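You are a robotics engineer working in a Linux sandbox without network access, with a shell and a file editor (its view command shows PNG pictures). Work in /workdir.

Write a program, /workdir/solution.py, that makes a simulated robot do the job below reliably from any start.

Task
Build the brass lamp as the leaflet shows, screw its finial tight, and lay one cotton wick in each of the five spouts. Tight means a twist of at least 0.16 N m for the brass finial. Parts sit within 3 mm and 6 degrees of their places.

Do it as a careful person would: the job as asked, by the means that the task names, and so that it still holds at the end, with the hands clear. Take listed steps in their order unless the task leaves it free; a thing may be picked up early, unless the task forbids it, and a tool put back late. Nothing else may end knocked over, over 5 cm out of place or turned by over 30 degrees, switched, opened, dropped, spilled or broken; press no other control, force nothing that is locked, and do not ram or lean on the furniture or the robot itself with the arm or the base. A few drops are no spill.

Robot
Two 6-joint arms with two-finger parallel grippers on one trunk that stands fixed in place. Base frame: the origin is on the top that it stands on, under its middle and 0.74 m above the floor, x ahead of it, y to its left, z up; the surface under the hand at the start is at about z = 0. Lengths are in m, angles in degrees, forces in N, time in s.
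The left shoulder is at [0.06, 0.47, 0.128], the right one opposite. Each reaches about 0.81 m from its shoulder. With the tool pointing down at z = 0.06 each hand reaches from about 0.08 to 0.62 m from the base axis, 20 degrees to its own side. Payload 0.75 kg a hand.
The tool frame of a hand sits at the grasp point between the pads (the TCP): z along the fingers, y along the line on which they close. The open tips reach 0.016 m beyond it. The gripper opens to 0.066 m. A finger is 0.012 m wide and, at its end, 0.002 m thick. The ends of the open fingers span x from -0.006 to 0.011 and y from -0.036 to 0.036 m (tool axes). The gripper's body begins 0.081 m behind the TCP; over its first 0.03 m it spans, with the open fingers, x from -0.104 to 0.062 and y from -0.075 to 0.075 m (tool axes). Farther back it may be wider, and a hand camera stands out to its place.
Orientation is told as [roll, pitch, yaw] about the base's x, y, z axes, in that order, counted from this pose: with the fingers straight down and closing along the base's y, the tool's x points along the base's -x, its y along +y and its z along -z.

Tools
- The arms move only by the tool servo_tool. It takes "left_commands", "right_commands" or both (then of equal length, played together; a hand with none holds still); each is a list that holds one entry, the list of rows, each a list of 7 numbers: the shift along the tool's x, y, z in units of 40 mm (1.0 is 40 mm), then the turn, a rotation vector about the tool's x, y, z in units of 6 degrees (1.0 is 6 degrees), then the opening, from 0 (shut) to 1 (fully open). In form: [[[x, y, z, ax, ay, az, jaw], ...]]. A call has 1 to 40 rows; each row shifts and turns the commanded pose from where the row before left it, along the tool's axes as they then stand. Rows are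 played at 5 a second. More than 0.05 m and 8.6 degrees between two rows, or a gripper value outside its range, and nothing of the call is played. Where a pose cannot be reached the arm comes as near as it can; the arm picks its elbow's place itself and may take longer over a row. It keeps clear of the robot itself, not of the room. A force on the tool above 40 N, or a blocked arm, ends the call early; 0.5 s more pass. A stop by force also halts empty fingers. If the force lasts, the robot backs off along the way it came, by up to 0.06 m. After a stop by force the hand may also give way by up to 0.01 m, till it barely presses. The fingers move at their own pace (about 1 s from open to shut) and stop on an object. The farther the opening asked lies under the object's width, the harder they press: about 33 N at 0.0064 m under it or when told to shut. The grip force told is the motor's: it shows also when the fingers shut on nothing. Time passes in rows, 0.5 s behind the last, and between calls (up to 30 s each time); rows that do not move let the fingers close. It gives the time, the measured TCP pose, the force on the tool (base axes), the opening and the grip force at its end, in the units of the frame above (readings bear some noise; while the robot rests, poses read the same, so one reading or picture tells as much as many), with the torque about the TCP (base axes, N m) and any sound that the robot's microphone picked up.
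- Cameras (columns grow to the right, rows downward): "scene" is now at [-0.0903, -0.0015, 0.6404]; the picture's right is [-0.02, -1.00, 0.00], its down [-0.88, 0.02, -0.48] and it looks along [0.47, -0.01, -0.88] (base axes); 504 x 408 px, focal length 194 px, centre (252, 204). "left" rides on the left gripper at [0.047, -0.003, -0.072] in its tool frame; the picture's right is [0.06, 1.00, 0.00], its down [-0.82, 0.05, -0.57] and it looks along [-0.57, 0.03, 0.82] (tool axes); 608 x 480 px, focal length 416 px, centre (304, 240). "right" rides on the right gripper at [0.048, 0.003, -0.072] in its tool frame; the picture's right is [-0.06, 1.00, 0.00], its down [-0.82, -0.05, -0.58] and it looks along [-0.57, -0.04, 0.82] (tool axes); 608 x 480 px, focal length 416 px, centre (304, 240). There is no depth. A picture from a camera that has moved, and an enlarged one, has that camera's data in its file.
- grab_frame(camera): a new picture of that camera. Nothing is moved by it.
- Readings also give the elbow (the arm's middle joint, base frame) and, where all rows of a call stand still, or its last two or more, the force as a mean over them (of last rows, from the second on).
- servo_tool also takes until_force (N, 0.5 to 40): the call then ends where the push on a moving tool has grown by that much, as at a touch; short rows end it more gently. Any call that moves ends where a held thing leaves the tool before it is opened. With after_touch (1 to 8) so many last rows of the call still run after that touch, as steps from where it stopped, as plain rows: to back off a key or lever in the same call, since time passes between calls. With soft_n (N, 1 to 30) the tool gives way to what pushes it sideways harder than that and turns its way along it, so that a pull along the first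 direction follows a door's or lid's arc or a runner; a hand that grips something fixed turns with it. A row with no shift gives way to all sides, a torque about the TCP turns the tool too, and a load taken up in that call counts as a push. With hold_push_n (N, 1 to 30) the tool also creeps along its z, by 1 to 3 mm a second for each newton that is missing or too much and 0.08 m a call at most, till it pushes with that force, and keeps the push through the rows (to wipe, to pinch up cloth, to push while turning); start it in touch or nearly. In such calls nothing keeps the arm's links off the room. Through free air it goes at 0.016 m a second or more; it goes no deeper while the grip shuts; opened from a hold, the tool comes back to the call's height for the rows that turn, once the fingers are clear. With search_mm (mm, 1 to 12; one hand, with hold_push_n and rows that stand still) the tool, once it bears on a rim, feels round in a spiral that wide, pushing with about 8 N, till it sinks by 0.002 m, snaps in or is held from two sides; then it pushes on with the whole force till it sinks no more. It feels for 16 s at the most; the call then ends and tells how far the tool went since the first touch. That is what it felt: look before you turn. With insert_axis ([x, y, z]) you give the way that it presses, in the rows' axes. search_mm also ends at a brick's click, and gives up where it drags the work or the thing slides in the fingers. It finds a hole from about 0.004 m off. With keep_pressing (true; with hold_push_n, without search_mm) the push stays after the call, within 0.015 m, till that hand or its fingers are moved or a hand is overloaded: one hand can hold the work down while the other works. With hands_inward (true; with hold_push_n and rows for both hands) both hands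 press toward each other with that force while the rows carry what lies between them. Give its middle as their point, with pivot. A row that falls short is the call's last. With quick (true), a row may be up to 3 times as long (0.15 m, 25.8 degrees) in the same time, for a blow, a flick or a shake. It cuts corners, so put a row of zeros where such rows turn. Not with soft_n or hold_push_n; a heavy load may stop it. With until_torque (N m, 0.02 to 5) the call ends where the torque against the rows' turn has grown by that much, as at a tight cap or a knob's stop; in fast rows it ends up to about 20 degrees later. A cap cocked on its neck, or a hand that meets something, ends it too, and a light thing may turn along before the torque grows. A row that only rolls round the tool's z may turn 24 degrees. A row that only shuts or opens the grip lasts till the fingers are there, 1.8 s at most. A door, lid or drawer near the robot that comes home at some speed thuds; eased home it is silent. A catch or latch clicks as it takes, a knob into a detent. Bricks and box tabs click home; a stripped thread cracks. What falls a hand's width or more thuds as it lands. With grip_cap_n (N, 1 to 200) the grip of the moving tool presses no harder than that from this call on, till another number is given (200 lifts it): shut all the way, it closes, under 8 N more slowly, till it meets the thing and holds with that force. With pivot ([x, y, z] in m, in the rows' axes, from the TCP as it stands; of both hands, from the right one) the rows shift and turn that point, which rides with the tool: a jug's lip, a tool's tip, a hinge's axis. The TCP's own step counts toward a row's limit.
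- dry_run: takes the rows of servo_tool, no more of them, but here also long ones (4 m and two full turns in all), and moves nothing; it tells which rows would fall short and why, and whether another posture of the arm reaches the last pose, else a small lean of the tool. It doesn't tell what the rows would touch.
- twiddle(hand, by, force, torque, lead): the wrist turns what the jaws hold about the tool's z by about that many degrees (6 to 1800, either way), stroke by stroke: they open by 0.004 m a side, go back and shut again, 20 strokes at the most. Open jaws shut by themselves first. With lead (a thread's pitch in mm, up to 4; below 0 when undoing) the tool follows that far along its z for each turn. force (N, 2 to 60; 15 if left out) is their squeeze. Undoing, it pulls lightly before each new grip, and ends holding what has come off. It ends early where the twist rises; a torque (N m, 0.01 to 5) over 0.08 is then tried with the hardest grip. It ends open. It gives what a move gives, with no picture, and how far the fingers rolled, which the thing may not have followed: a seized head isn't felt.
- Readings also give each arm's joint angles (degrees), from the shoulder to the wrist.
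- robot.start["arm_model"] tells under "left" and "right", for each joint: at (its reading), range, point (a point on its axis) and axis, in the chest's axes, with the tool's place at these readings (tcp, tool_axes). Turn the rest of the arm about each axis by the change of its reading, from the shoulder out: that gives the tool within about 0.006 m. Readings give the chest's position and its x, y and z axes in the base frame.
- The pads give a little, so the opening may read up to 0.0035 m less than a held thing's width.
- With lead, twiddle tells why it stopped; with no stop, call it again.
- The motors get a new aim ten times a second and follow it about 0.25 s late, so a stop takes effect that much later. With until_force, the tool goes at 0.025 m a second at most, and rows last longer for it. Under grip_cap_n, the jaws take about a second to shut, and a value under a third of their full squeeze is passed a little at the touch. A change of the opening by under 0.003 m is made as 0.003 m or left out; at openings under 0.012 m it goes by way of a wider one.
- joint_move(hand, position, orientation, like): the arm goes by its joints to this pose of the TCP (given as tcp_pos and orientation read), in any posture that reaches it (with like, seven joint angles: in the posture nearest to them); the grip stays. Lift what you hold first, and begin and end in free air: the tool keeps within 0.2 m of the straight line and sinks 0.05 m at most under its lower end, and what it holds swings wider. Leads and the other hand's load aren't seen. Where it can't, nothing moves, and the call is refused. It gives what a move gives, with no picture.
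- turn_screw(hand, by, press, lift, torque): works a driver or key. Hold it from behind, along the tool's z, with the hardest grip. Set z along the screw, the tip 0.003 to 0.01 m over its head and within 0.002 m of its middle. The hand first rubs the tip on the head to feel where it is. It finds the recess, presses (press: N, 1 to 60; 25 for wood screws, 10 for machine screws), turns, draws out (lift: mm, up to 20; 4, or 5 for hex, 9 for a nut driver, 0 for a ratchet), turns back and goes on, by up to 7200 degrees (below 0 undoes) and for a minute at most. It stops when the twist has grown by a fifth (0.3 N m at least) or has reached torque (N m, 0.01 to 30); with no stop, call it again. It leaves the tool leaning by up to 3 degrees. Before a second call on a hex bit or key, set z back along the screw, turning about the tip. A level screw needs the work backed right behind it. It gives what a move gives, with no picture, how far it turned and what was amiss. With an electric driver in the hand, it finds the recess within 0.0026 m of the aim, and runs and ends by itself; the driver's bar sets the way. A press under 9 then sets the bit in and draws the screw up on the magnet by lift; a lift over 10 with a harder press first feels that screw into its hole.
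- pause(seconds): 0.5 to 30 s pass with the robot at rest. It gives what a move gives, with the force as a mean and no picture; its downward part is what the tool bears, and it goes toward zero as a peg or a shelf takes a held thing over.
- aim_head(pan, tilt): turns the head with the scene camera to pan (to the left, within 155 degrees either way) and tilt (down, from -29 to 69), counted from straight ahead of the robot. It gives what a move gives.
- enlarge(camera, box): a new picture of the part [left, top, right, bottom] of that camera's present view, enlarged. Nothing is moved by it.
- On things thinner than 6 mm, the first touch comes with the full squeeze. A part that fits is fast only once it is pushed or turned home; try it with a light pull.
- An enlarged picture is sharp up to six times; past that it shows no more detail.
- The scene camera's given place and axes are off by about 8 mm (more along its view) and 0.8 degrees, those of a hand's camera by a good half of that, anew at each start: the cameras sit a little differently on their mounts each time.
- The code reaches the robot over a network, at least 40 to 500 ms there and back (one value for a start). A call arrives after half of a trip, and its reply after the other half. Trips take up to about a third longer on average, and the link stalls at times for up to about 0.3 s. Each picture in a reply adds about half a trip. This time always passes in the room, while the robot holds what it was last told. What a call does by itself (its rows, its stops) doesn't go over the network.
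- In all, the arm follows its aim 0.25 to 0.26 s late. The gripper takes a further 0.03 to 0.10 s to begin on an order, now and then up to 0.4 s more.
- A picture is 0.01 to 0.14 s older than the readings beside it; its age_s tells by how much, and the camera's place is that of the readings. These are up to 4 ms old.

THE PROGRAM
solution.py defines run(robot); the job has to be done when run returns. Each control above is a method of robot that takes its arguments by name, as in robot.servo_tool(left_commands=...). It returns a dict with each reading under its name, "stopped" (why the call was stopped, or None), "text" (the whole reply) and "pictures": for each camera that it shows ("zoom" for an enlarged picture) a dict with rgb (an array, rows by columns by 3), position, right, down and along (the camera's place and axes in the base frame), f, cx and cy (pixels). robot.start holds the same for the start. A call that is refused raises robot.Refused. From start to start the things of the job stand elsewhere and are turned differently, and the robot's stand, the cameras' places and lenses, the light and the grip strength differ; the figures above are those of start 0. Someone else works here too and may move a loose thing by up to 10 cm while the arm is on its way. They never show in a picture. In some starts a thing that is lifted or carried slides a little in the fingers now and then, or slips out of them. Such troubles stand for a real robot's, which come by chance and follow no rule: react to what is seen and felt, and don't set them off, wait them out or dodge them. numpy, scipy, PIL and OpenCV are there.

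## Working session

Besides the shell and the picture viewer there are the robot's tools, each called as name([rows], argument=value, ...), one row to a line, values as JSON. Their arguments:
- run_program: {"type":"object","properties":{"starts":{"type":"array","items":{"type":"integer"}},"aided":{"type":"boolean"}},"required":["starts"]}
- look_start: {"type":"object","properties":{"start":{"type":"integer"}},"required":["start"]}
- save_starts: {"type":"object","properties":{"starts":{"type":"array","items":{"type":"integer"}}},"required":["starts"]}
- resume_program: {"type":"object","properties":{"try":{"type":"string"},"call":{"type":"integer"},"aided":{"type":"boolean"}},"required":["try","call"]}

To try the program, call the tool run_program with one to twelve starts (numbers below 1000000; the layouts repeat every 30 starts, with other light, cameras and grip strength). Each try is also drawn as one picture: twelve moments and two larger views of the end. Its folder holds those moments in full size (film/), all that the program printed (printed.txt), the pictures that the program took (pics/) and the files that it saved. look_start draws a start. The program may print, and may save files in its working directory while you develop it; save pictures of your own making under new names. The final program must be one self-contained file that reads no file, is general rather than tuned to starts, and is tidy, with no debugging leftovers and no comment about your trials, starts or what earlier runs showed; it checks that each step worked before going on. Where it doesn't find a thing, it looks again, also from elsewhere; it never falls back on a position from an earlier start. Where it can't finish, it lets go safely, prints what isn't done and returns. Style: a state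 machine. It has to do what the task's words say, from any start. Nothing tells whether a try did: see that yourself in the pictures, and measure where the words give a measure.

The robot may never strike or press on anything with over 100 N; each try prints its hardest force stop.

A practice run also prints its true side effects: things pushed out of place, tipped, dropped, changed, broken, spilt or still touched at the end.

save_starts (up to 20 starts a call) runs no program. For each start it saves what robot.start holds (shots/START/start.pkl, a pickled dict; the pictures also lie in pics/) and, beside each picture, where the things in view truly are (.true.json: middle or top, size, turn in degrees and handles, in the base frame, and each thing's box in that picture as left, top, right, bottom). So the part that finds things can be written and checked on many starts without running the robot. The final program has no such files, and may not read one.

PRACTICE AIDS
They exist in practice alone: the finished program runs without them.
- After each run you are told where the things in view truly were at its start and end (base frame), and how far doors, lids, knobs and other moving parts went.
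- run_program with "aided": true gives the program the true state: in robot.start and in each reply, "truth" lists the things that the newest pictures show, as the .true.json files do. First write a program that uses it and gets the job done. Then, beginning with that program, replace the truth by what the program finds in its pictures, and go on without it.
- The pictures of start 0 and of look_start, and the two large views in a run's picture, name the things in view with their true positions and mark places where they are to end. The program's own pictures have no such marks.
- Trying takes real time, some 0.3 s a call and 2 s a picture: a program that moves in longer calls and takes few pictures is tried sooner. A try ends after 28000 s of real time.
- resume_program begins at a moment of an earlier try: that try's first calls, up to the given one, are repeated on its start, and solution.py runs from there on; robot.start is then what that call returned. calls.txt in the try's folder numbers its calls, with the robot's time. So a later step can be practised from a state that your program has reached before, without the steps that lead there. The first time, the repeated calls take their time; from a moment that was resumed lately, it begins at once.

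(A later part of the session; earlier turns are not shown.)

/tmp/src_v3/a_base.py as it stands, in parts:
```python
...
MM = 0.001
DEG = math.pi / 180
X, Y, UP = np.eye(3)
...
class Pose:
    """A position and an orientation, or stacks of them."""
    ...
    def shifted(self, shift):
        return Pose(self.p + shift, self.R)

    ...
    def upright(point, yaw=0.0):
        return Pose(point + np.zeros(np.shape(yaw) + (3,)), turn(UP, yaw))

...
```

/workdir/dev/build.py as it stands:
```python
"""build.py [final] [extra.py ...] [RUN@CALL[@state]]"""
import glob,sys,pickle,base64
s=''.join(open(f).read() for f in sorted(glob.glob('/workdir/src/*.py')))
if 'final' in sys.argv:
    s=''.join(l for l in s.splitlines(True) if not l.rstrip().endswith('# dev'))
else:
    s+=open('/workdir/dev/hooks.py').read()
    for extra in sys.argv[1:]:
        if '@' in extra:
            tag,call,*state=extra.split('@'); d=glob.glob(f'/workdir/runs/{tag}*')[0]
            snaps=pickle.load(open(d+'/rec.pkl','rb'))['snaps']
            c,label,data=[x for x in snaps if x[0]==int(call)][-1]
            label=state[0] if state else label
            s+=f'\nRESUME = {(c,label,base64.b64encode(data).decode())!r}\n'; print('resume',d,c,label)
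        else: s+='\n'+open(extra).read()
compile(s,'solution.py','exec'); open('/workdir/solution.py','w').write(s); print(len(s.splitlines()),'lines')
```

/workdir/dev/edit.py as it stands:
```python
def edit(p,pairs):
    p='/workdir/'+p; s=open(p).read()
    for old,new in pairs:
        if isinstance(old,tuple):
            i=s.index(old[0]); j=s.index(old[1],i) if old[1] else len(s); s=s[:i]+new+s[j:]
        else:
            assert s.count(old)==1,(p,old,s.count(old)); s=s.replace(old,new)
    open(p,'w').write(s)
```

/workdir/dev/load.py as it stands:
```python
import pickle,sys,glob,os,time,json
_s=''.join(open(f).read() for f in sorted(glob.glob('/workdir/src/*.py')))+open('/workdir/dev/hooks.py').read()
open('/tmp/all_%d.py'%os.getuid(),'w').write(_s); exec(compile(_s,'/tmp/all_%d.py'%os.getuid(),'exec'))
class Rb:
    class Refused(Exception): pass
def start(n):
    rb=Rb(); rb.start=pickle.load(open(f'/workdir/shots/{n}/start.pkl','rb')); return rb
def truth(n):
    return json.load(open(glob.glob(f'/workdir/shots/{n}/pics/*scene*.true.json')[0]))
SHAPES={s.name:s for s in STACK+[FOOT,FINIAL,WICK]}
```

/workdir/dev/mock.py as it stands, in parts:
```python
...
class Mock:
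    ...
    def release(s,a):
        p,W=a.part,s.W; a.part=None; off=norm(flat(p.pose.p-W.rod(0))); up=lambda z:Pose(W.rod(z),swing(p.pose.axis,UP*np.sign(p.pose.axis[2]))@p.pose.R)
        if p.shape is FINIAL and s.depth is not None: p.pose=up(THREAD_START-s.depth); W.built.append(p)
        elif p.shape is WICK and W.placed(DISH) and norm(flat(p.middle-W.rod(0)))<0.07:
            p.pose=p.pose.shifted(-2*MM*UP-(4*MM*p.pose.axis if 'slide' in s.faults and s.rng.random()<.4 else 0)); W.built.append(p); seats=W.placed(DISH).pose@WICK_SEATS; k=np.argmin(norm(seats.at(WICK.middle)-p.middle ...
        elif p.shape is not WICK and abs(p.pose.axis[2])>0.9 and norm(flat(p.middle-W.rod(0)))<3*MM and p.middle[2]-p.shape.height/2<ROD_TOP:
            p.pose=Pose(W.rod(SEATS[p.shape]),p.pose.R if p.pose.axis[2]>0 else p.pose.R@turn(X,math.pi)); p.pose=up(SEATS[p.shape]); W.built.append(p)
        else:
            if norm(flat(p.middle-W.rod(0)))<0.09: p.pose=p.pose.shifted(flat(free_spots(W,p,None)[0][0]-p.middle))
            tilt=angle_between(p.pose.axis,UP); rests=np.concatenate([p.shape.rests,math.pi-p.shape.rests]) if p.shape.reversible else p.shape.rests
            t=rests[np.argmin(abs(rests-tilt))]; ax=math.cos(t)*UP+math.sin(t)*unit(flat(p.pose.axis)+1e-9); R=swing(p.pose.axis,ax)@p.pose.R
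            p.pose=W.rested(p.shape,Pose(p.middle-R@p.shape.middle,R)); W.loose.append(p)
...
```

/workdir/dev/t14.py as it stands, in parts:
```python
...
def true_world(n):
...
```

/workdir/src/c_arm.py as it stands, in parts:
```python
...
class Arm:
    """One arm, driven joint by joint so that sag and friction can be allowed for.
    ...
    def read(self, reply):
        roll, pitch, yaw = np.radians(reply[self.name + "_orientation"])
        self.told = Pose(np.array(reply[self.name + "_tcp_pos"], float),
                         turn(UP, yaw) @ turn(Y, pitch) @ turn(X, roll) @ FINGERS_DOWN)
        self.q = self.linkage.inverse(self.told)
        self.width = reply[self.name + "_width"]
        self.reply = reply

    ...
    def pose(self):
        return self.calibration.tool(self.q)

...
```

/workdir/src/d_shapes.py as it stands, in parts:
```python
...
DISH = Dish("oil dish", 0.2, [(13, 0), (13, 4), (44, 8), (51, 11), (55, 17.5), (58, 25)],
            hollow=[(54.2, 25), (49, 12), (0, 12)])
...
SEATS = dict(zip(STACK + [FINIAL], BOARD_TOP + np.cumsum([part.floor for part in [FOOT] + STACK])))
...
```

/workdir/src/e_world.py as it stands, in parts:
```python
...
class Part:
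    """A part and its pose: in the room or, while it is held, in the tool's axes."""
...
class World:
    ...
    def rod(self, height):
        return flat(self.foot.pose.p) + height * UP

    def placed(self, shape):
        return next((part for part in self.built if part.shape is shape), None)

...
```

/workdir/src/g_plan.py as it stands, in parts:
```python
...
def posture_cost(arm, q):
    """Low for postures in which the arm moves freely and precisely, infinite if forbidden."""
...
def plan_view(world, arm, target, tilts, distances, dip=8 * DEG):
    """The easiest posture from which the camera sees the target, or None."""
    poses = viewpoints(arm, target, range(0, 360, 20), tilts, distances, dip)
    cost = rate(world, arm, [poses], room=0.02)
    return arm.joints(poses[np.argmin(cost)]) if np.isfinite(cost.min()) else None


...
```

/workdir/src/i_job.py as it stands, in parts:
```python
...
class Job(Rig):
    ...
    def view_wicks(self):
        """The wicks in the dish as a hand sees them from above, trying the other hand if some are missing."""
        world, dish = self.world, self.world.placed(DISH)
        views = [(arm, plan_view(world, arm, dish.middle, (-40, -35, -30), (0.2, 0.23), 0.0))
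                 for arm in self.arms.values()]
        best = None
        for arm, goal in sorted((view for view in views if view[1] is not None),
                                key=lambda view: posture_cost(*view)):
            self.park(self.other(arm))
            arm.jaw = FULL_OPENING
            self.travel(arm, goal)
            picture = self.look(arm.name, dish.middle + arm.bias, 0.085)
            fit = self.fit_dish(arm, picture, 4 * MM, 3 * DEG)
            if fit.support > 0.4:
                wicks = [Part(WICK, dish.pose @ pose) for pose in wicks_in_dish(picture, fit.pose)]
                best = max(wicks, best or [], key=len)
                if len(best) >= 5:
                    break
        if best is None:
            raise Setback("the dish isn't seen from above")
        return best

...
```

```bash
cd /workdir; cat > dev/t31.py <<'E'
exec(open('/workdir/dev/t14.py').read().split("if __name__")[0])
for n in range(30):
    W=true_world(n); rb=start(n); arms=[Arm(rb,h) for h in('left','right')]
    W.loose=[]; W.built=[Part(s,Pose.upright(W.rod(z))) for s,z in SEATS.items()]
    out=[]
    for d,dip in (((0.2,),0),((0.24,),0),((0.27,),0),((0.3,),0),((0.26,),10*DEG)):
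        for tilts in ((-40,-35,-30),):
            tl=[t+(10 if dip else 0) for t in tilts]
            out.append('/'.join('%4.1f'%posture_cost(a,g) if g is not None else '  - ' for a in arms for g in [plan_view(W,a,W.placed(DISH).middle,tl,d,dip)]))
    print(n,W.foot.pose.p.round(2),' | '.join(out))
E
python dev/t31.py; cat src/d_shapes.py
```

```text
0 [ 0.23 -0.02  0.01]  0.1/ 0.1 |  0.2/ 0.1 |  0.4/ 0.1 |  0.9/ 0.3 |  0.5/ 0.1
1 [0.28 0.08 0.01]  0.1/ 0.4 |  0.1/ 1.2 |  0.1/  -  |  0.2/  -  |  0.1/  - 
2 [0.38 0.03 0.01]  0.1/ 0.6 |  0.3/ 1.8 |  0.8/  -  |  2.2/  -  |  1.7/  - 
3 [ 0.38 -0.03  0.01]  0.6/ 0.1 |  1.8/ 0.3 |   - / 0.8 |   - / 2.2 |   - / 1.7
4 [0.28 0.08 0.01]  0.1/ 0.4 |  0.1/ 1.4 |  0.1/  -  |  0.2/  -  |  0.1/  - 
5 [ 0.38 -0.02  0.01]  0.5/ 0.1 |  1.2/ 0.3 |   - / 0.8 |   - / 2.9 |   - / 2.3
6 [0.28 0.08 0.01]  0.1/ 0.4 |  0.1/ 1.1 |  0.1/  -  |  0.2/  -  |  0.1/  - 
7 [0.38 0.08 0.01]  0.1/  -  |  0.1/  -  |  0.4/  -  |  0.5/  -  |  0.4/  - 
8 [0.28 0.08 0.01]  0.1/ 0.4 |  0.1/ 1.3 |  0.1/  -  |  0.2/  -  |  0.1/  - 
9 [ 0.32 -0.04  0.01]  0.1/ 0.1 |  0.6/ 0.1 |  2.4/ 0.2 |   - / 0.7 |   - / 0.3
10 [0.31 0.09 0.01]  0.1/ 1.4 |  0.1/  -  |  0.1/  -  |  0.2/  -  |  0.1/  - 
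11 [0.38 0.03 0.01]  0.1/ 0.6 |  0.3/ 1.7 |  0.8/  -  |  2.0/  -  |  1.5/  - 
12 [0.33 0.03 0.01]  0.1/ 0.1 |  0.1/ 0.6 |  0.3/ 1.9 |  0.7/  -  |  0.6/  - 
13 [0.33 0.03 0.01]  0.1/ 0.1 |  0.1/ 0.6 |  0.3/ 2.0 |  0.7/  -  |  0.6/  - 
14 [0.31 0.11 0.01]  0.1/ 3.4 |  0.1/  -  |  0.1/  -  |  0.1/  -  |  0.1/  - 
15 [ 0.38 -0.02  0.01]  0.5/ 0.1 |  1.2/ 0.3 |   - / 0.8 |   - / 2.8 |   - / 2.2
16 [0.28 0.03 0.01]  0.1/ 0.1 |  0.1/ 0.3 |  0.1/ 0.5 |  0.5/ 2.4 |  0.2/ 1.8
17 [0.28 0.08 0.01]  0.1/ 0.4 |  0.1/ 1.3 |  0.1/  -  |  0.2/  -  |  0.1/  - 
18 [ 0.33 -0.07  0.01]  0.7/ 0.1 |   - / 0.1 |   - / 0.1 |   - / 0.3 |   - / 0.1
19 [ 0.38 -0.02  0.01]  0.5/ 0.1 |  1.2/ 0.3 |   - / 0.8 |   - / 2.9 |   - / 2.3
20 [ 0.26 -0.02  0.01]  0.1/ 0.1 |  0.1/ 0.1 |  0.4/ 0.1 |  0.9/ 0.4 |  0.8/ 0.2
21 [ 0.38 -0.02  0.01]  0.5/ 0.1 |  1.1/ 0.3 |   - / 0.8 |   - / 2.7 |   - / 2.2
22 [0.33 0.1  0.01]  0.1/  -  |  0.1/  -  |  0.1/  -  |  0.2/  -  |  0.1/  - 
23 [0.37 0.03 0.01]  0.1/ 0.6 |  0.3/ 1.3 |  0.7/  -  |  1.9/  -  |  1.5/  - 
24 [ 0.28 -0.02  0.01]  0.1/ 0.1 |  0.1/ 0.1 |  0.5/ 0.2 |  1.9/ 0.6 |  1.4/ 0.2
25 [0.28 0.08 0.01]  0.1/ 0.4 |  0.1/ 1.2 |  0.1/  -  |  0.2/  -  |  0.1/  - 
26 [0.38 0.08 0.01]  0.1/  -  |  0.1/  -  |  0.4/  -  |  0.5/  -  |  0.4/  - 
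27 [0.28 0.07 0.01]  0.1/ 0.4 |  0.1/ 1.0 |  0.1/  -  |  0.2/  -  |  0.1/  - 
28 [0.28 0.03 0.01]  0.1/ 0.1 |  0.1/ 0.3 |  0.2/ 0.6 |  0.5/ 2.6 |  0.2/ 2.0
29 [ 0.28 -0.02  0.01]  0.1/ 0.1 |  0.1/ 0.1 |  0.5/ 0.2 |  1.8/ 0.6 |  1.3/ 0.2
# ---------------------------------------------------------------------------- the parts

def crease_edge(inner, outer):
    return is_brass(inner) * is_brass(outer)


def box_distance(points, middle, half):
    beyond = np.abs(points - middle) - half
    return norm(np.maximum(beyond, 0)) + np.minimum(beyond.max(-1), 0)


def rod_distance(points, start, end):
    span = end - start
    share = np.clip(np.sum((points - start) * span, -1) / (np.sum(span ** 2, -1) + 1e-12), 0, 1)
    return norm(points - start - share[..., None] * span)


class Shape:
    """A turned part, given by its profile (radius and height in mm) from the bottom up.

    grips pairs each height at which the fingers may hold it with how far their tips pass
    the axis; holes are the radii of the bore in its bottom and top face; hollow continues
    the profile inward from the top rim. The fingers open by play to let it go, and draw
    back by withdrawal.
    """
    CELL, BORDER = 0.5 * MM, 30 * MM

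    def __init__(self, name, mass, profile, grips=(), holes=(3.6, 3.6), hollow=(), play=16, withdrawal=45):
        self.name, self.mass = name, mass
        self.play, self.withdrawal = play * MM, withdrawal * MM
        self.profile, self.grips, self.holes = (np.array(v) * MM for v in (profile, grips, holes))
        self.radius, self.height = self.profile.max(0)
        self.middle = UP * self.height / 2
        self.reversible = np.allclose(self.profile[::-1] * [1, -1] + [0, self.height], self.profile)
        section = np.vstack([self.profile[0] * [0, 1], self.profile, self.profile[-1] * [0, 1]])
        self.normals = unit(np.diff(section, axis=0)[:, ::-1] * [1, -1])
        if hollow:
            section = np.vstack([section[:-1], np.array(hollow) * MM])
        self.floor = section[-1, 1]
        size = (np.array([self.height + self.BORDER, self.radius]) + self.BORDER) / self.CELL
        solid = np.zeros(size.astype(int), np.uint8)
        cv2.fillPoly(solid, [np.int32((section + [0, self.BORDER]) / self.CELL * 16)], 1, shift=4)
        self.field = self.CELL * (ndimage.distance_transform_edt(1 - solid)
                                  - ndimage.distance_transform_edt(solid) + solid)
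        self.rests = self.resting_tilts(solid)

    def resting_tilts(self, solid):
        """The tilts of the axis at which the part lies still on a level top."""
        rows, columns = np.nonzero(solid)
        balance = np.array([0, np.average(rows, weights=columns) * self.CELL - self.BORDER])
        corners = np.vstack([self.profile, self.profile * [-1, 1]])
        hull = corners[cv2.convexHull(np.float32(corners / MM), returnPoints=False)[:, 0]]
        tilts = set()
        for a, b in zip(hull, np.roll(hull, -1, 0)):
            along = unit(b - a)
            if -1 * MM < (balance - a) @ along < norm(b - a) + 1 * MM and norm(b - a) > 5.5 * MM:
                tilt = math.acos(along[0])
                tilts.add(round(min(tilt, math.pi - tilt) if self.reversible else tilt, 2))
        return np.array(sorted(tilts))

    def resting_axes(self):
        for tilt in self.rests:
            lying = 0.1 < tilt < math.pi - 0.1
            for yaw in range(0, 360, 15) if lying else [0]:
                yield turn(UP, yaw * DEG) @ turn(Y, tilt)

    def radius_at(self, height):
        return np.interp(height, self.profile[:, 1], self.profile[:, 0])

    def rings(self, count=24):
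        around = heading(np.arange(count) * 2 * math.pi / count)
        return self.profile[:, :1, None] * around + self.profile[:, 1:, None] * UP

    def distance(self, points):
        """Signed distance of points, given in the part's own axes, from its surface."""
        cell = np.stack([points[..., 2] + self.BORDER, np.hypot(points[..., 0], points[..., 1])], -1)
        cell /= self.CELL
        inside = np.clip(cell, 0, np.array(self.field.shape) - 1)
        index = np.rint(inside).astype(int)
        return self.field[index[..., 0], index[..., 1]] + self.CELL * norm(cell - inside)

    def against_background(self, eye, points, normals):
        """Which outline points have none of the part just outside them, seen from the eye."""
        points = points + 0.7 * MM * normals
        reach = max(2 * self.radius, self.height)
        steps = np.arange(-reach, reach, 2 * MM)[:, None]
        probes = points[:, None] + unit(points - eye)[:, None] * steps
        return self.distance(probes).min(1) > 0.1 * MM

    def silhouette(self, eye):
        facing = math.atan2(eye[1], eye[0])
        around = heading(facing + np.arange(0.5, 72) * 5 * DEG)
        points, tangents, outward = [], [], []
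        for i, (radius, height) in enumerate(self.profile):
            circle = radius * around + height * UP
            faces = self.normals[i:i + 2, :1, None] * around + self.normals[i:i + 2, 1:, None] * UP
            rim = np.prod(np.sum(faces * (eye - circle), -1), 0) < 0
            rim[::2] &= radius > 18 * MM
            points.append(circle[rim])
            tangents.append(np.cross(UP, around[rim]))
            outward.append(faces.sum(0)[rim])
        for a, b, (out, up) in zip(self.profile, self.profile[1:], self.normals[1:]):
            cosine = (out * a[0] - up * (eye[2] - a[1])) / (out * norm(eye[:2]) + 1e-12)
            count = round(norm(b - a) / (2 * MM))
            for side in (-1, 1) if abs(cosine) < 1 and count else ():
                radial = heading(facing + side * math.acos(cosine))
                plane = np.array([radial, UP])
                points.append((a + np.outer((np.arange(count) + 0.5) / count, b - a)) @ plane)
                tangents.append(np.tile((b - a) @ plane, (count, 1)))
                outward.append(np.tile([out, up] @ plane, (count, 1)))
        points, tangents, outward = map(np.vstack, (points, tangents, outward))
        return points, sight_normals(eye, points, tangents, outward)

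    def face_edges(self, eye):
        """The bore and the near rim of the end face that is turned toward the eye."""
        around = heading(math.atan2(eye[1], eye[0]) + np.arange(-11.5, 12) * 15 * DEG)
        for end, (radius, height), hole in zip((0, -1), self.profile[[0, -1]], self.holes):
            height = self.floor if end else height
            if hole and unit(eye - height * UP)[2] * self.normals[end, 1] > 0.15:
                circles = [(hole, around, hole_edge)]
                if radius < 0.03 and self.normals[end] @ self.normals[1 if end == 0 else -2] < 0.8:
                    circles.append((radius, around[7:17], crease_edge))
                for size, radial, judge in circles:
                    points = size * radial + height * UP
                    if self.distance(points + 4 * MM * unit(eye - points)).min() > 0:
                        yield points, sight_normals(eye, points, np.cross(UP, radial), radial), judge

    def outline(self, picture, pose, edge=brass_edge):
        eye = pose.inverse().at(picture.pose.p)
        points, normals = self.silhouette(eye)
        free = self.against_background(eye, points, normals)
        for points, normals, judge in [(points[free], normals[free], edge), *self.face_edges(eye)]:
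            yield pose.apply(points), normals @ pose.R.T, judge

    def lumps(self):
        """Point sets whose convex hulls make up the part."""
        rings = self.rings()
        return [rings[i:i + 2].reshape(-1, 3) for i in range(len(rings) - 1)]

    def paint(self, picture, pose, canvas, zoom=1.0, corner=0.0):
        for lump in self.lumps():
            pixels = (picture.project(pose.apply(lump)) - corner) * zoom
            cv2.fillConvexPoly(canvas, cv2.convexHull(np.int32(pixels * 8)), 1, shift=3)
        return canvas

    def balls(self):
        """A coarse cover of the part, for carrying it clear of other things."""
        points = np.vstack([self.rings(10).reshape(-1, 3) * [share, share, 1] for share in (0.4, 1)])
        return np.column_stack([points, np.full(len(points), self.radius / 4)])

    def grasps(self, tilts):
        """Tool poses in the part's axes for these tilts (degrees), and the fingers' width."""
        for height, overshoot in self.grips:
            for tilt in tilts:
                axes = tool_axes(0.0, tilt * DEG)
                yield (Pose(height * UP - axes @ (FINGERTIP - overshoot * UP), axes),
                       2 * self.radius_at(height))

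    def spins(self):
        """The turns about its axis that leave the part looking the same."""
        return np.arange(0, 360, 10) * DEG


class Dish(Shape):
    """The oil dish: a bowl with five spouts, which is held by its slanting wall."""
    SPOUT_AXES = turn(UP, np.arange(5) * 72 * DEG)
    # One side of a spout: root and tip of its upper edge, tip and root of its lower edge.
    SPOUT = np.array([[57.3, 8, 24.8], [68.6, 6.6, 22.7], [68.8, 6.6, 18.4], [55, 8, 16]]) * MM
    WALL, WALL_SLANT = np.array([54.3, 0, 20.5]) * MM, 23 * DEG

    def resting_axes(self):
        return (turn(UP, yaw * DEG) @ turn(Y, tilt) for tilt in (0, math.pi) for yaw in range(0, 72, 6))

    def distance(self, points):
        radius = np.hypot(points[..., 0], points[..., 1])
        angle = wrap(5 * np.arctan2(points[..., 1], points[..., 0])) / 5
        short = 69 * MM - radius * np.cos(angle)
        spout = np.maximum.reduce([
            np.abs(radius * np.sin(angle)) - 6.6 * MM - 0.12 * short, -short, short - 16 * MM,
            points[..., 2] - 22.7 * MM - 0.19 * short, 18.4 * MM - 0.176 * short - points[..., 2]])
        return np.minimum(super().distance(points), spout)

    def silhouette(self, eye):
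        groups = [super().silhouette(eye)]
        left, right = self.SPOUT, self.SPOUT * [1, -1, 1]
        edges = [(side[a], side[b]) for side in (left, right) for a, b in ((0, 1), (2, 3))]
        for axes in self.SPOUT_AXES:
            middle = axes @ (left.mean(0) * [1, 0, 1])
            for a, b in np.array(edges + [(left[2], right[2])]) @ axes.T:
                points = a + np.outer(np.linspace(0.15, 0.85, 4), b - a)
                groups.append((points, sight_normals(eye, points, b - a, points - middle)))
        return map(np.vstack, zip(*groups))

    def lumps(self):
        spout = np.vstack([self.SPOUT, self.SPOUT * [1, -1, 1]])
        return super().lumps() + [spout @ axes.T for axes in self.SPOUT_AXES]

    def grasps(self, tilts):
        for between in (29 * DEG, 43 * DEG):
            wall = Pose.upright(np.zeros(3), between) @ Pose(self.WALL, turn(Y, self.WALL_SLANT))
            for tilt in tilts:
                for yaw in (-90 * DEG, 90 * DEG) if abs(tilt) < 42 else ():
                    axes = tool_axes(yaw, tilt * DEG)
                    yield wall @ Pose(-axes @ (FINGERTIP - 4 * MM * UP), axes), 4 * MM

    def spins(self):
        return np.arange(5) * 72 * DEG


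FOOT = Shape("foot", 1.0, [(66, 0), (66, 5), (60.5, 6.5), (60, 11), (45, 18), (28, 28), (28, 32)],
             holes=(0, 0))
BELL = Shape("bell piece", 0.1, [(26, 0), (26, 3), (24.4, 9.6), (21.4, 16), (17, 21), (12.6, 25),
                                 (14, 28.5), (13.2, 32)], [(31.5, 6)])
LARGE_COLLAR = Shape("large collar", 0.1, [(13, 0), (26.3, 2), (27, 3), (27, 8), (26.3, 9), (13, 11)],
                     [(8, 5)])
VASE = Shape("vase piece", 0.1, [(11, 0), (15.5, 6), (17.3, 13), (14.5, 22), (10.7, 31), (11, 38),
                                 (12, 45)], [(42, 8)])
SMALL_COLLAR = Shape("small collar", 0.05, [(11, 0), (19.3, 2), (20, 3), (20, 8), (19.3, 9), (11, 11)],
                     [(8, 5)])
BEAD = Shape("stem bead", 0.05, [(10, 0), (14.2, 5), (15, 10), (14.2, 15), (10, 20)], [(11, 7)])
FLARED = Shape("flared piece", 0.05, [(13, 0), (13, 8), (22, 20), (22, 25)], [(22.5, 8)])
DISH = Dish("oil dish", 0.2, [(13, 0), (13, 4), (44, 8), (51, 11), (55, 17.5), (58, 25)],
            hollow=[(54.2, 25), (49, 12), (0, 12)])
SLEEVE = Shape("top sleeve", 0.03, [(10, 0), (11.5, 2.5), (11.5, 15.5), (10, 18)], [(11, 6)])
FINIAL = Shape("finial", 0.08, [(11.8, 0), (11.8, 16), (7, 16.1), (7, 18.5), (10.3, 23.5), (11.7, 28),
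                                (9.8, 34.5), (6.3, 44), (0.9, 62)], [(11, 5), (28, 5)], holes=(3, 0))
WICK = Shape("wick", 0.0, [(3.2, 0), (3.2, 52)], [(19.5, 2.5)], holes=(0, 0), play=8, withdrawal=30)

STACK = [BELL, LARGE_COLLAR, VASE, SMALL_COLLAR, BEAD, FLARED, DISH, SLEEVE]
SEATS = dict(zip(STACK + [FINIAL], BOARD_TOP + np.cumsum([part.floor for part in [FOOT] + STACK])))
ROD_RADIUS, ROD_TOP = 3 * MM, BOARD_TOP + 0.217
THREAD_RADIUS, THREAD_LENGTH, PITCH = 2.75 * MM, 11 * MM, 1 * MM
THREAD_START = ROD_TOP - 5 * MM  # the finial sinks this far before its thread takes
WICK_SEATS = Pose(np.zeros(3), Dish.SPOUT_AXES) @ Pose(np.array([20, 0, 15.2]) * MM, turn(Y, 80 * DEG))
```

```bash
cd /workdir; python - <<'E'
exec(open('/workdir/dev/edit.py').read())
edit('src/i_job.py',[("(-40, -35, -30), (0.2, 0.23), 0.0))","(-40, -35, -30), (0.25, 0.27), 0.0))")])
E
python dev/build.py; rm -rf /tmp/mock/*.png
(OMP_NUM_THREADS=1 PICS=1 python dev/mock.py slide 0 > /tmp/mk_0.txt 2>&1 &) ; OMP_NUM_THREADS=1 timeout 400 python dev/mock.py 5 > /tmp/mk_5.txt 2>&1; sleep 30; for n in 0 5; do grep "mock wick\|closed\|dish \|STATE insp\|plan wick\|blob\|wick off\|RESULT\|Setback\|Error" /tmp/mk_$n.txt | sed -n '/STATE insp/,$p' | cut -c1-150; done
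```

```text
2602 lines
[509   827] STATE inspect
[511   832] dish 0.95 114 [-0.15  0.12 -0.15] [ 0.01 -0.02  0.03] [-0.16 -0.44 -0.92]
[511   832]   blob [ 15.98 -44.89  20.08] ends -28.1 25.6 width 2.1 False
[511   832]   blob [-38.95 -27.55  20.09] ends -25.6 25.5 width 1.9 False
[511   832]   blob [46.25 -1.   19.84] ends -26.1 26.1 width 1.8 True
[511   832]   blob [-37.78  27.87  19.96] ends -26.2 26.1 width 1.8 False
[511   832]   blob [13.86 42.86 19.62] ends -26.3 26.2 width 1.9 False
[511   832]   wick off [-0.01  1.36 -0.07] 0.86
[511   832]   wick off [-0.01 -0.61  2.58] 0.06
[511   832]   wick off [-0.01 -1.    0.8 ] 0.01
[511   832]   wick off [-0.01 -0.34  1.2 ] 0.09
[511   832]   wick off [-0.01  0.06 -0.84] 0.04
[511   832] plan wick lay_wick right 1.66 tilt 65.00 goal [ -2.77 -19.81 205.2 ] [ 49.  22.  62.   8.  83. -33.] [ 50.  23.  60.   8.  84. -32.]
[513   837] dish 0.49 91 [-0.15  0.09  0.31] [-0.08 -0.03  0.03] [-0.16 -0.44 -0.92]
[516   842] closed 5.95 6.40 25.00
[519   845] dish 0.49 81 [-0.11  0.19  0.13] [-0.14 -0.08 -0.05] [-0.16 -0.44 -0.92]
  (mock wick miss [ 0.24 -0.72 -2.5 ] )
[525   853] STATE inspect
[527   858] dish 0.96 114 [-0.1   0.15 -0.14] [ 0.04 -0.06  0.02] [-0.16 -0.44 -0.92]
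[527   858]   blob [ 15.94 -44.96  20.09] ends -28.2 25.6 width 2.1 False
[527   858]   blob [-37.16 -27.26  19.81] ends -26.0 25.8 width 1.8 False
[527   858]   blob [46.14 -1.   19.82] ends -26.0 26.3 width 1.8 False
[527   858]   blob [-37.82  27.88  19.97] ends -26.2 26.1 width 1.9 False
[527   858]   blob [13.83 42.91 19.63] ends -26.3 26.2 width 1.9 False
[527   858]   wick off [-0.01  1.3  -0.07] 0.87
[527   858]   wick off [-0.01  0.21  0.52] 0.10
[527   858]   wick off [-0.01 -1.    0.51] 0.01
[527   858]   wick off [-0.01 -0.33  1.23] 0.09
[527   858]   wick off [-0.01  0.11 -0.84] 0.02
RESULT 5 built 14 tight True loose [] time 865 cpu 90 calls 528
```

```bash
cd /workdir; sleep 20; for n in 0; do grep "mock wick\|closed\|dish \|STATE insp\|plan wick\|blob\|wick off\|RESULT\|Setback\|Error" /tmp/mk_$n.txt | sed -n '/STATE insp/,$p' | cut -c1-150; done; tail -3 /tmp/mk_0.txt; ls runs | tail -14
```

```text
[441   764] STATE inspect
[443   770] dish 0.92 118 [-0.73 -0.24 -0.47] [-0.01  0.03  0.05] [-0.81  1.06 -2.25]
[443   770]   blob [ 14.73 -47.45  20.44] ends -26.0 23.6 width 2.1 False
[443   770]   blob [-36.51 -27.72  19.77] ends -26.1 26.1 width 1.9 False
[443   770]   blob [45.75  0.5  19.75] ends -26.1 26.1 width 1.8 False
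[443   770]   blob [-34.32  24.71  19.16] ends -25.9 26.0 width 1.8 False
[443   770]   blob [15.05 46.46 20.29] ends -24.4 24.3 width 1.8 False
[443   770]   wick off [-0.01 -0.65  4.1 ] 0.58
[443   770]   wick off [-0.01  0.97  0.12] 0.10
[443   770]   wick off [-0.01  0.5   0.  ] 0.01
[443   770]   wick off [-0.03  0.19 -3.26] 0.22
[443   770]   wick off [-0.01  0.04  4.89] 0.01
[443   770] plan wick lay_wick right 2.27 tilt 95.00 goal [-18.77   6.91 205.2 ] [ 68.  25.  57.  15.  98. -89.] [ 68.  25.  57.  15.  98. -90.]
[445   773] dish 0.96 43 [-0.55 -0.24  0.04] [ 0.04 -0.18 -0.14] [-0.81  1.06 -2.25]
[448   778] closed 5.95 6.40 25.00
[451   781] dish 0.86 43 [-0.08 -0.13  0.  ] [ 0.09 -0.11 -0.16] [-1.27  0.94 -2.33]
  (mock wick miss [-0.98 -0.37 -2.24] )
[456   788] plan wick lay_wick right 2.06 tilt 95.00 goal [ 19.24   5.44 205.2 ] [ 70.  23.  60. -12.  88.  53.] [ 71.  23.  60. -12.  88.  54.]
[458   794] dish 0.98 43 [0.63 0.2  0.19] [-0.17  0.01 -0.  ] [-1.33  0.91 -2.37]
[461   799] closed 5.95 6.40 25.00
[464   802] dish 0.88 38 [0.04 0.03 0.01] [-0.28 -0.02 -0.07] [-0.82  1.11 -2.26]
  (mock wick miss [ 0.08  0.26 -2.  ] )
[469   809] plan wick lay_wick right 1.33 tilt 80.00 goal [-12.37 -15.72 205.2 ] [71. 17. 68.  0. 94. 19.] [71. 17. 68.  0. 95. 19.]
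[471   813] dish 0.54 69 [0.12 0.15 0.1 ] [ 0.01 -0.01  0.09] [-0.78  1.18 -2.28]
[474   817] closed 5.95 6.40 25.00
[477   820] dish 0.49 74 [0.09 0.13 0.07] [-0.06 -0.02  0.1 ] [-0.78  1.18 -2.28]
  (mock wick miss [ 2.75  3.48 -2.83] )
[483   828] STATE inspect
[485   834] dish 0.92 118 [-0.76 -0.35 -0.43] [-0.    0.02  0.05] [-0.78  1.18 -2.28]
[485   834]   blob [ 14.9  -45.31  20.09] ends -28.2 25.5 width 2.0 False
[485   834]   blob [-36.55 -27.74  19.77] ends -26.2 26.1 width 1.9 False
[485   834]   blob [45.75  0.5  19.75] ends -26.1 26.1 width 1.8 False
[485   834]   blob [-33.12  24.01  18.94] ends -25.9 26.1 width 1.9 False
[485   834]   blob [13.58 44.16 19.83] ends -26.0 26.0 width 1.8 False
[485   834]   wick off [-0.01  0.19 -0.02] 0.65
[485   834]   wick off [-0.01  0.96  0.12] 0.10
[485   834]   wick off [-0.01  0.5   0.  ] 0.01
[485   834]   wick off [-0.05  0.04 -4.64] 0.26
[485   834]   wick off [-0.01  0.74  0.58] 0.02
[485   834] plan wick lay_wick right 1.33 tilt 80.00 goal [-12.37 -15.72 205.2 ] [71. 18. 68.  0. 94. 19.] [71. 17. 68.  0. 95. 19.]
[487   840] dish 0.59 64 [0.09 0.13 0.11] [0.05 0.03 0.11] [-0.78  1.18 -2.28]
[491   846] closed 5.70 6.40 25.00
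[494   849] dish 0.50 74 [ 0.01  0.05 -0.  ] [-0.07 -0.02  0.03] [-0.66  1.23 -2.21]
  (mock wick miss [ 2.37  2.95 -2.28] )
[499   855] STATE inspect
[501   861] dish 0.92 118 [-0.86 -0.43 -0.54] [-0.02  0.01  0.05] [-0.66  1.23 -2.21]
[501   861]   blob [ 14.89 -45.31  20.09] ends -28.2 25.5 width 2.0 False
[501   861]   blob [-36.52 -27.73  19.77] ends -26.1 26.1 width 1.9 False
[501   861]   blob [45.75  0.5  19.75] ends -26.1 26.1 width 1.8 False
[501   861]   blob [-33.8   24.49  19.07] ends -26.0 26.0 width 1.9 False
[501   861]   blob [13.59 44.17 19.83] ends -26.0 26.0 width 1.8 False
[501   861]   wick off [-0.01  0.19 -0.02] 0.65
[501   861]   wick off [-0.01  0.97  0.12] 0.08
[501   861]   wick off [-0.01  0.5   0.  ] 0.01
[501   861]   wick off [-0.04  0.05 -3.91] 0.19
[501   861]   wick off [-0.01  0.72  0.58] 0.02
[501   861] plan wick lay_wick right 1.33 tilt 80.00 goal [-12.37 -15.72 205.2 ] [71. 17. 68.  0. 94. 19.] [71. 17. 68.  0. 95. 19.]
[503   867] dish 0.55 66 [0.   0.08 0.06] [ 0.01 -0.02  0.08] [-0.66  1.23 -2.21]
[506   871] closed 5.70 6.40 25.00
[508   873] dish 0.51 72 [-0.01  0.05 -0.04] [-0.09 -0.05  0.05] [-0.66  1.23 -2.21]
  (mock wick miss [ 2.62  2.38 -2.98] )
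[513   880] STATE inspect
[515   885] dish 0.90 119 [-0.88 -0.41 -0.47] [0.   0.01 0.06] [-0.66  1.23 -2.21]
[515   885]   blob [ 14.89 -45.33  20.1 ] ends -28.2 25.5 width 2.0 False
[515   885]   blob [-36.53 -27.73  19.77] ends -26.1 26.1 width 1.8 False
[515   885]   blob [45.77  0.5  19.75] ends -26.2 26.1 width 1.8 False
[515   885]   blob [-34.19  24.09  19.08] ends -25.9 26.0 width 1.8 False
[515   885]   blob [13.61 44.23 19.84] ends -26.1 25.9 width 1.8 False
[515   885]   wick off [-0.01  0.18 -0.02] 0.66
[515   885]   wick off [-0.01  0.96  0.11] 0.11
[515   885]   wick off [-0.01  0.5   0.  ] 0.02
[515   885]   wick off [-0.03  0.61 -3.77] 0.17
[515   885]   wick off [-0.01  0.72  0.56] 0.05
[515   885] plan wick lay_wick right 1.33 tilt 80.00 goal [-12.37 -15.72 205.2 ] [71. 17. 68.  0. 94. 19.] [71. 17. 68.  0. 95. 19.]
[517   891] dish 0.55 68 [-0.01  0.09  0.04] [ 0.02 -0.04  0.06] [-0.66  1.23 -2.21]
[521   897] closed 5.20 6.40 25.00
[524   900] dish 0.50 74 [-0.    0.01 -0.04] [-0.08 -0.03  0.06] [-0.65  1.27 -2.2 ]
  (mock wick miss [ 2.6   3.64 -2.77] )
[530   908] STATE inspect
[532   913] dish 0.91 119 [-0.87 -0.47 -0.52] [-0.02  0.01  0.06] [-0.65  1.27 -2.2 ]
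[532   913]   blob [ 14.89 -45.33  20.09] ends -28.2 25.5 width 2.0 False
[532   913]   blob [-36.54 -27.72  19.77] ends -26.1 26.1 width 1.9 False
[532   913]   blob [45.77  0.5  19.75] ends -26.2 26.1 width 1.8 False
[532   913]   blob [-33.12  24.31  18.96] ends -26.0 25.9 width 1.8 False
[532   913]   blob [13.64 44.25 19.85] ends -26.1 25.9 width 1.8 False
[532   913]   wick off [-0.01  0.18 -0.02] 0.66
[532   913]   wick off [-0.01  0.95  0.12] 0.13
[532   913]   wick off [-0.01  0.5   0.  ] 0.02
[532   913]   wick off [-0.05 -0.2  -4.6 ] 0.24
[532   913]   wick off [-0.01  0.7   0.58] 0.01
RESULT 0 built 14 tight True loose [] time 920 cpu 133 calls 533
Not done: 1 of the spouts have no wick in place.
[533   920] STATE end
RESULT 0 built 14 tight True loose [] time 920 cpu 133 calls 533
010_start0
010_start4
011_start0
012_start0
013_start4
014_start4
015_start0
015_start1
015_start11
015_start13
015_start18
015_start2
015_start4
015_start7
```

```bash
cd /workdir; python - <<'E'
exec(open('/workdir/dev/edit.py').read())
edit('dev/mock.py',[("p.pose=p.pose.shifted(-2*MM*UP-(4*MM*p.pose.axis if 'slide' in s.faults and s.rng.random()<.4 else 0));","sl='slide' in s.faults and s.rng.random()<.4; print('  (mock wick slides)') if sl else 0; p.pose=p.pose.shifted(-2*MM*UP-(4*MM*p.pose.axis if sl else 0));")])
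E
(OMP_NUM_THREADS=1 python dev/mock.py drop3 drop6 drop11 12 > /tmp/mk_12.txt 2>&1 &) ; OMP_NUM_THREADS=1 timeout 400 python dev/mock.py slide 0 > /tmp/mk_0.txt 2>&1; grep "mock wick\|RESULT\|Setback\|Error" /tmp/mk_0.txt | cut -c1-150; echo; grep "mock\|RESULT\|Setback\|Error\|done\|built" /tmp/mk_12.txt | cut -c1-150
```

```text
  (mock wick miss [-0.38  0.   -0.73] )
  (mock wick slides)
  (mock wick miss [ 4.26  0.5  -1.73] )
  (mock wick slides)
  (mock wick miss [-4.57  1.66 -1.15] )
  (mock wick miss [ 0.96  0.28 -0.71] )
  (mock wick slides)
  (mock wick miss [ 2.03  2.3  -2.73] )
  (mock wick miss [-0.98 -0.37 -2.24] )
  (mock wick miss [ 0.08  0.26 -2.  ] )
  (mock wick slides)
  (mock wick miss [ 2.75  3.48 -2.83] )
  (mock wick slides)
  (mock wick miss [ 2.37  2.95 -2.28] )
  (mock wick slides)
  (mock wick miss [ 2.62  2.38 -2.98] )
  (mock wick slides)
  (mock wick miss [ 2.6   3.64 -2.77] )
RESULT 0 built 14 tight True loose [] time 920 cpu 124 calls 533

  (mock drop)
Setback: the left arm was stopped: the held thing left the tool
  (mock drop)
Setback: the left arm was stopped: the held thing left the tool
  (mock drop)
Setback: the left arm was stopped: the held thing left the tool
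  (mock wick miss [-0.53 -0.92 -0.69] )
  (mock wick miss [ 0.3   1.1  -0.63] )
  (mock wick miss [ 1.25 -0.81  0.76] )
  (mock wick miss [-1.48 -0.19  1.06] )
  (mock wick miss [-0.2  -2.67  0.69] )
  (mock wick miss [ 0.21  0.58 -0.12] )
The lamp is built.
RESULT 12 built 14 tight True loose [] time 882 cpu 114 calls 546
```

```bash
cd /workdir; python dev/build.py; python -c "import ast;ast.parse(open('solution.py').read())"; cp -r src /tmp/src_v4
```

```text
2602 lines
```

run_program(starts=[0,1,2,3,4,5,7,13,14,18,22,27], aided=true)

```text
start 0: the program ran to its end; ended at 1329 s after 743 calls; force stops 0; side effects: none; picture: runs/016_start0/film.png
truly, at the start (base frame, m): brass lamp foot middle [0.227, -0.022, 0.12], turned 90.0 degrees; brass bell piece middle [0.276, 0.232, 0.028], turned -77.0 degrees; brass large collar middle [0.131, 0.104, 0.018], turned 103.0 degrees; brass vase piece middle [0.304, 0.157, 0.035], turned -146.0 degrees; brass small collar middle [0.112, 0.203, 0.018], turned 90.0 degrees; brass stem bead middle [0.175, 0.256, 0.022], turned -62.0 degrees; brass flared piece middle [0.219, 0.123, 0.025], turned 122.0 degrees; brass top sleeve middle [0.129, -0.064, 0.021], turned 33.0 degrees; brass oil dish middle [0.255, -0.207, 0.025], turned -80.0 degrees; cotton wick middle [0.117, -0.162, 0.023], turned 0.0 degrees; cotton wick middle [0.117, -0.197, 0.023], turned 0.0 degrees; cotton wick middle [0.117, -0.232, 0.023], turned 0.0 degrees; cotton wick middle [0.117, -0.267, 0.023], turned 0.0 degrees; brass finial middle [0.081, 0.006, 0.024], turned -174.0 degrees; brass lamp leaflet middle [0.469, -0.001, 0.133], turned -93.0 degrees; red work board middle [0.202, -0.022, 0.01], turned -90.0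 degrees
truly, at the end (base frame, m): brass lamp foot middle [0.226, -0.023, 0.12], turned 89.0 degrees; brass bell piece middle [0.226, -0.023, 0.06], turned -139.0 degrees; brass large collar middle [0.226, -0.023, 0.081], turned 91.0 degrees; brass vase piece middle [0.226, -0.023, 0.109], turned 166.0 degrees; brass top sleeve middle [0.226, -0.023, 0.209], turned 18.0 degrees; brass oil dish middle [0.23, -0.026, 0.2], turned -36.0 degrees; cotton wick middle [0.263, 0.005, 0.208], turned -145.0 degrees; cotton wick middle [0.213, 0.02, 0.208], turned -71.0 degrees; cotton wick middle [0.257, -0.046, 0.207], turned -35.0 degrees; cotton wick middle [0.182, -0.024, 0.208], turned 1.0 degrees; cotton wick middle [0.211, -0.064, 0.208], turned -107.0 degrees; brass finial middle [0.226, -0.023, 0.249], turned -94.0 degrees; orange t-shirt middle [0.48, -0.451, 0.036], its own corners (two of the hem, then the upper outer ends) [[0.559, -0.447, 0.005], [0.487, -0.455, 0.005], [0.431, -0.353, 0.005], [0.535, -0.528, 0.005]], the middle of its top edge [0.396, -0.428, 0.009], 20% lying open; laundry tub middle [0.483, -0.442, 0.035], turned -90.0 degrees; door lever middle [0.622, 0.711, 0.281], turned to -0.0 degrees (shut 0.0, open 40.0); shallow tiffin tin middle [0.232, -0.722, 0.023], turned 90.0 degrees
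truly, parts that move: door lever turns from 0 (shut) to 40 (open) degrees: -0 at the start, -0 to -0 on the way, -0 at the end
259] STATE lay_wick
[704  1260] dish 0.57 72 [ 0.43 -0.46 -0.08] [ 0.04  0.02 -0.53] [ 0.44 -1.5  -0.56]
[705  1262]      settle [-0.08 -1.01  3.46]
[706  1263]      settle [-0.71 -0.69  1.35]
[707  1265]      settle [-0.59 -0.44 -1.46]
[708  1266]      settle [0.14 1.35 1.84]
[709  1267]      settle [-0.35 -1.06  0.82]
[710  1268]      settle [ 0.36  0.25 -1.59]
[711  1269]      settle [-0.49 -0.63  2.08]
[712  1270]      settle [ 0.98 -0.51 -1.74]
[713  1272]      settle [ 0.05 -0.77  1.54]
[716  1274] STATE choose
[716  1274] plan wick lay_wick right 1.53 tilt 75.00 goal [ 16.29 -11.6  205.2 ] [ 64.  23.  60.   1.  98. -82.] [ 64.  24.  58.   1.  98. -82.]
[716  1274] STATE pick
[718  1281] dish 0.58 78 [-0.99 -0.4   0.14] [-0.08 -0.19 -0.78] [ 0.79 -1.54 -0.61]
[720  1285]      settle [-0.03 -0.89  1.05]
[721  1286]      settle [-0.77  1.15 -1.56]
[722  1287]      settle [0.26 0.41 2.94]
[723  1288]      settle [-0.3  -0.3   1.23]
[724  1290]      settle [ 0.08 -0.29 -2.67]
[725  1291] closed 6.00 6.40 32.90
[726  1292] STATE lay_wick
[728  1293] dish 0.57 80 [-0.06  0.16 -0.21] [-0.01  0.03 -0.91] [-0.38 -2.24 -0.37]
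[729  1296]      settle [-0.26 -0.93  2.01]
[730  1297]      settle [-0.62 -0.59  0.56]
[731  1298]      settle [-0.34 -0.31 -1.75]
[732  1299]      settle [-0.57  0.42 -1.62]
[733  1300]      settle [ 0.06 -0.07 -0.66]
[736  1303] STATE choose
[736  1303] STATE inspect
[738  1310] dish 0.47 119 [ 3.14  0.4  -8.28] [ 0.08 -0.05 -1.07] [-0.76 -2.58 -0.55]
[738  1310]   blob [ 26.68 -27.89  19.02] ends -28.8 38.3 width 7.5 False
[738  1310]   blob [-33.93 -21.38  18.8 ] ends -26.0 25.0 width 1.5 True
[738  1310]   blob [ 4.66 27.65 18.89] ends -69.8 63.7 width 13.6 True
[741  1321] dish 0.52 113 [ 1.36  0.51 -8.58] [ 0.09 -0.08 -1.07] [ 0.9  -0.76  0.03]
[741  1321]   blob [ 16.44 -45.91  20.28] ends -29.5 24.5 width 2.1 False
[741  1321]   blob [-39.32 -25.66  19.96] ends -27.8 26.5 width 1.9 True
[741  1321]   blob [46.91  2.33 19.96] ends -26.8 26.0 width 1.5 False
[741  1321]   blob [-35.69  29.96  19.9 ] ends -26.7 26.7 width 1.6 False
[741  1321]   blob [13.15 46.2  20.15] ends -26.4 25.2 width 1.7 False
[741  1321]   wick off [-0.02  1.6  -0.34] 2.37
[741  1321]   wick off [-0.02 -2.33  1.76] 2.06
[741  1321]   wick off [-0.02  2.32  0.5 ] 0.66
[741  1321]   wick off [-0.03 -3.28  0.23] 1.77
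[741  1321]   wick off [-0.01  1.76  2.01] 1.17
[741  1321] STATE finish
Not done: 4 of the spouts have no wick in place.
[743  1329] STATE end

start 1: the program ran to its end; ended at 1203 s after 544 calls; force stops 0; side effects: none; picture: runs/016_start1/film.png
truly, at the start (base frame, m): brass lamp foot middle [0.277, 0.078, 0.12], turned 90.0 degrees; brass bell piece middle [0.337, 0.351, 0.028], turned -149.0 degrees; brass large collar middle [0.104, 0.136, 0.014], turned -22.0 degrees; brass vase piece middle [0.315, 0.184, 0.035], turned 23.0 degrees; brass small collar middle [0.132, 0.298, 0.018], turned 164.0 degrees; brass stem bead middle [0.198, 0.318, 0.022], turned 23.0 degrees; brass flared piece middle [0.096, 0.049, 0.013], turned 139.0 degrees; brass top sleeve middle [0.155, 0.046, 0.021], turned 10.0 degrees; brass oil dish middle [0.305, -0.107, 0.025], turned -80.0 degrees; cotton wick middle [0.167, -0.027, 0.023], turned 0.0 degrees; cotton wick middle [0.167, -0.062, 0.023], turned 0.0 degrees; cotton wick middle [0.167, -0.097, 0.023], turned 0.0 degrees; cotton wick middle [0.167, -0.132, 0.023], turned 0.0 degrees; cotton wick middle [0.167, -0.167, 0.023], turned 0.0 degrees; brass finial middle [0.26, 0.229, 0.024], turned 106.0 degrees; brass lamp leaflet middle [0.516, 0.029, 0.133], turned -90.0 degrees
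truly, at the end (base frame, m): brass lamp foot middle [0.277, 0.079, 0.12], turned 89.0 degrees; brass bell piece middle [0.276, 0.078, 0.06], turned 163.0 degrees; brass large collar middle [0.277, 0.079, 0.081], turned 47.0 degrees; brass vase piece middle [0.277, 0.079, 0.109], turned 1.0 degrees; brass small collar middle [0.276, 0.078, 0.137], turned 107.0 degrees; brass top sleeve middle [0.277, 0.079, 0.209], turned 32.0 degrees; brass oil dish middle [0.281, 0.078, 0.2], turned -17.0 degrees; cotton wick middle [0.303, 0.115, 0.208], turned 55.0 degrees; cotton wick middle [0.249, 0.116, 0.208], turned -53.0 degrees; cotton wick middle [0.32, 0.067, 0.208], turned -17.0 degrees; cotton wick middle [0.232, 0.064, 0.208], turned -161.0 degrees; cotton wick middle [0.276, 0.033, 0.208], turned -89.0 degrees; brass finial middle [0.277, 0.079, 0.249], turned 25.0 degrees; orange t-shirt middle [0.53, -0.351, 0.036], its own corners (two of the hem, then the upper outer ends) [[0.609, -0.347, 0.005], [0.537, -0.355, 0.005], [0.481, -0.253, 0.005], [0.585, -0.428, 0.005]], the middle of its top edge [0.446, -0.328, 0.009], 20% lying open; laundry tub middle [0.533, -0.342, 0.035], turned -90.0 degrees; shallow tiffin tin middle [0.282, -0.622, 0.023], turned 90.0 degrees
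17]
[514  1162] dish from the head [0.32 0.35 0.34 0.38 0.45 0.67 0.68 0.67 0.45 0.39 0.36 0.32] [-0.39  2.43 -0.02] [-0.12 -0.01 -0.02]
[514  1162] STATE choose
Setback: neither hand can take the wick
[514  1162] STATE recover
[516  1170] STATE survey
[519  1170] foot again 0.77 65 [ 0.01 -0.02 -0.12]
[519  1170]    foot [271.62  68.71  28.  ] 0.00 0.00
[519  1170]    wick [362.04  74.83  15.2 ] 90.00 0.00
[519  1170] STATE calibrate_arms
[519  1170] STATE choose
[519  1170] STATE find_dish
[520  1170] foot again 0.73 65 [-0.03  0.06 -0.16]
[521  1170] dish from the head [0.32 0.35 0.35 0.38 0.45 0.44 0.68 0.67 0.44 0.39 0.36 0.33] [-0.26  2.38 -0.14] [-0.12  0.01 -0.01]
[521  1170] STATE choose
Setback: neither hand can take the wick
[521  1170] STATE recover
[523  1179] STATE survey
[526  1179] foot again 0.77 65 [ 0.03 -0.06 -0.12]
[526  1179]    foot [271.62  68.71  28.  ] 0.00 0.00
[526  1179]    wick [362.04  74.84  15.2 ] 90.00 0.00
[526  1179] STATE calibrate_arms
[526  1179] STATE choose
[526  1179] STATE find_dish
[527  1179] foot again 0.73 65 [-0.03  0.09 -0.16]
[528  1179] dish from the head [0.33 0.35 0.35 0.38 0.45 0.45 0.67 0.67 0.44 0.39 0.36 0.33] [-0.31  2.35 -0.11] [-0.19 -0.06  0.02]
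[528  1179] STATE choose
Setback: neither hand can take the wick
[528  1179] STATE recover
[530  1187] STATE survey
[533  1187] foot again 0.76 65 [ 0.03 -0.08 -0.12]
[533  1187]    foot [271.63  68.72  28.  ] 0.00 0.00
[533  1187]    wick [362.04  74.84  15.2 ] 90.00 0.00
[533  1187] STATE calibrate_arms
[533  1187] STATE choose
[533  1187] STATE find_dish
[534  1187] foot again 0.74 65 [-0.03  0.08 -0.16]
[535  1187] dish from the head [0.33 0.36 0.35 0.37 0.45 0.45 0.68 0.68 0.44 0.39 0.36 0.33] [-0.24  2.36 -0.15] [-0.12  0.02 -0.02]
[535  1187] STATE choose
Setback: neither hand can take the wick
[535  1187] STATE recover
[537  1194] STATE survey
[540  1194] foot again 0.77 65 [ 0.04 -0.11 -0.12]
[540  1194]    foot [271.63  68.7   28.  ] 0.00 0.00
[540  1194]    wick [362.04  74.85  15.2 ] 90.00 0.00
[540  1194] STATE calibrate_arms
[540  1194] STATE choose
[540  1194] STATE find_dish
[541  1194] foot again 0.75 65 [-0.04  0.09 -0.16]
[542  1194] dish from the head [0.33 0.35 0.35 0.39 0.45 0.46 0.68 0.68 0.45 0.39 0.35 0.32] [-0.38  2.39  0.01] [-0.13  0.02  0.02]
[542  1194] STATE choose
Setback: neither hand can take the wick
[542  1194] STATE recover
[544  1202] STATE finish
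Not done: 1 of the spouts have no wick in place.
[544  1202] STATE end

start 2: the program ran to its end; ended at 933 s after 496 calls; force stops 0; side effects: none; picture: runs/016_start2/film.png
truly, at the start (base frame, m): brass lamp foot middle [0.377, 0.028, 0.12], turned 90.0 degrees; brass bell piece middle [0.443, 0.276, 0.028], turned -45.0 degrees; brass large collar middle [0.253, 0.143, 0.018], turned 75.0 degrees; brass vase piece middle [0.437, 0.163, 0.035], turned 90.0 degrees; brass small collar middle [0.298, 0.264, 0.018], turned 63.0 degrees; brass stem bead middle [0.381, 0.207, 0.022], turned 45.0 degrees; brass flared piece middle [0.358, 0.139, 0.025], turned -171.0 degrees; brass top sleeve middle [0.259, 0.076, 0.021], turned 84.0 degrees; brass oil dish middle [0.405, -0.165, 0.025], turned 98.0 degrees; cotton wick middle [0.267, -0.112, 0.023], turned 0.0 degrees; cotton wick middle [0.267, -0.217, 0.023], turned 0.0 degrees; brass finial middle [0.195, -0.074, 0.015], turned -97.0 degrees; red work board middle [0.352, 0.028, 0.01], turned -90.0 degrees; brass lamp leaflet middle [0.615, 0.032, 0.133], turned -92.0 degrees
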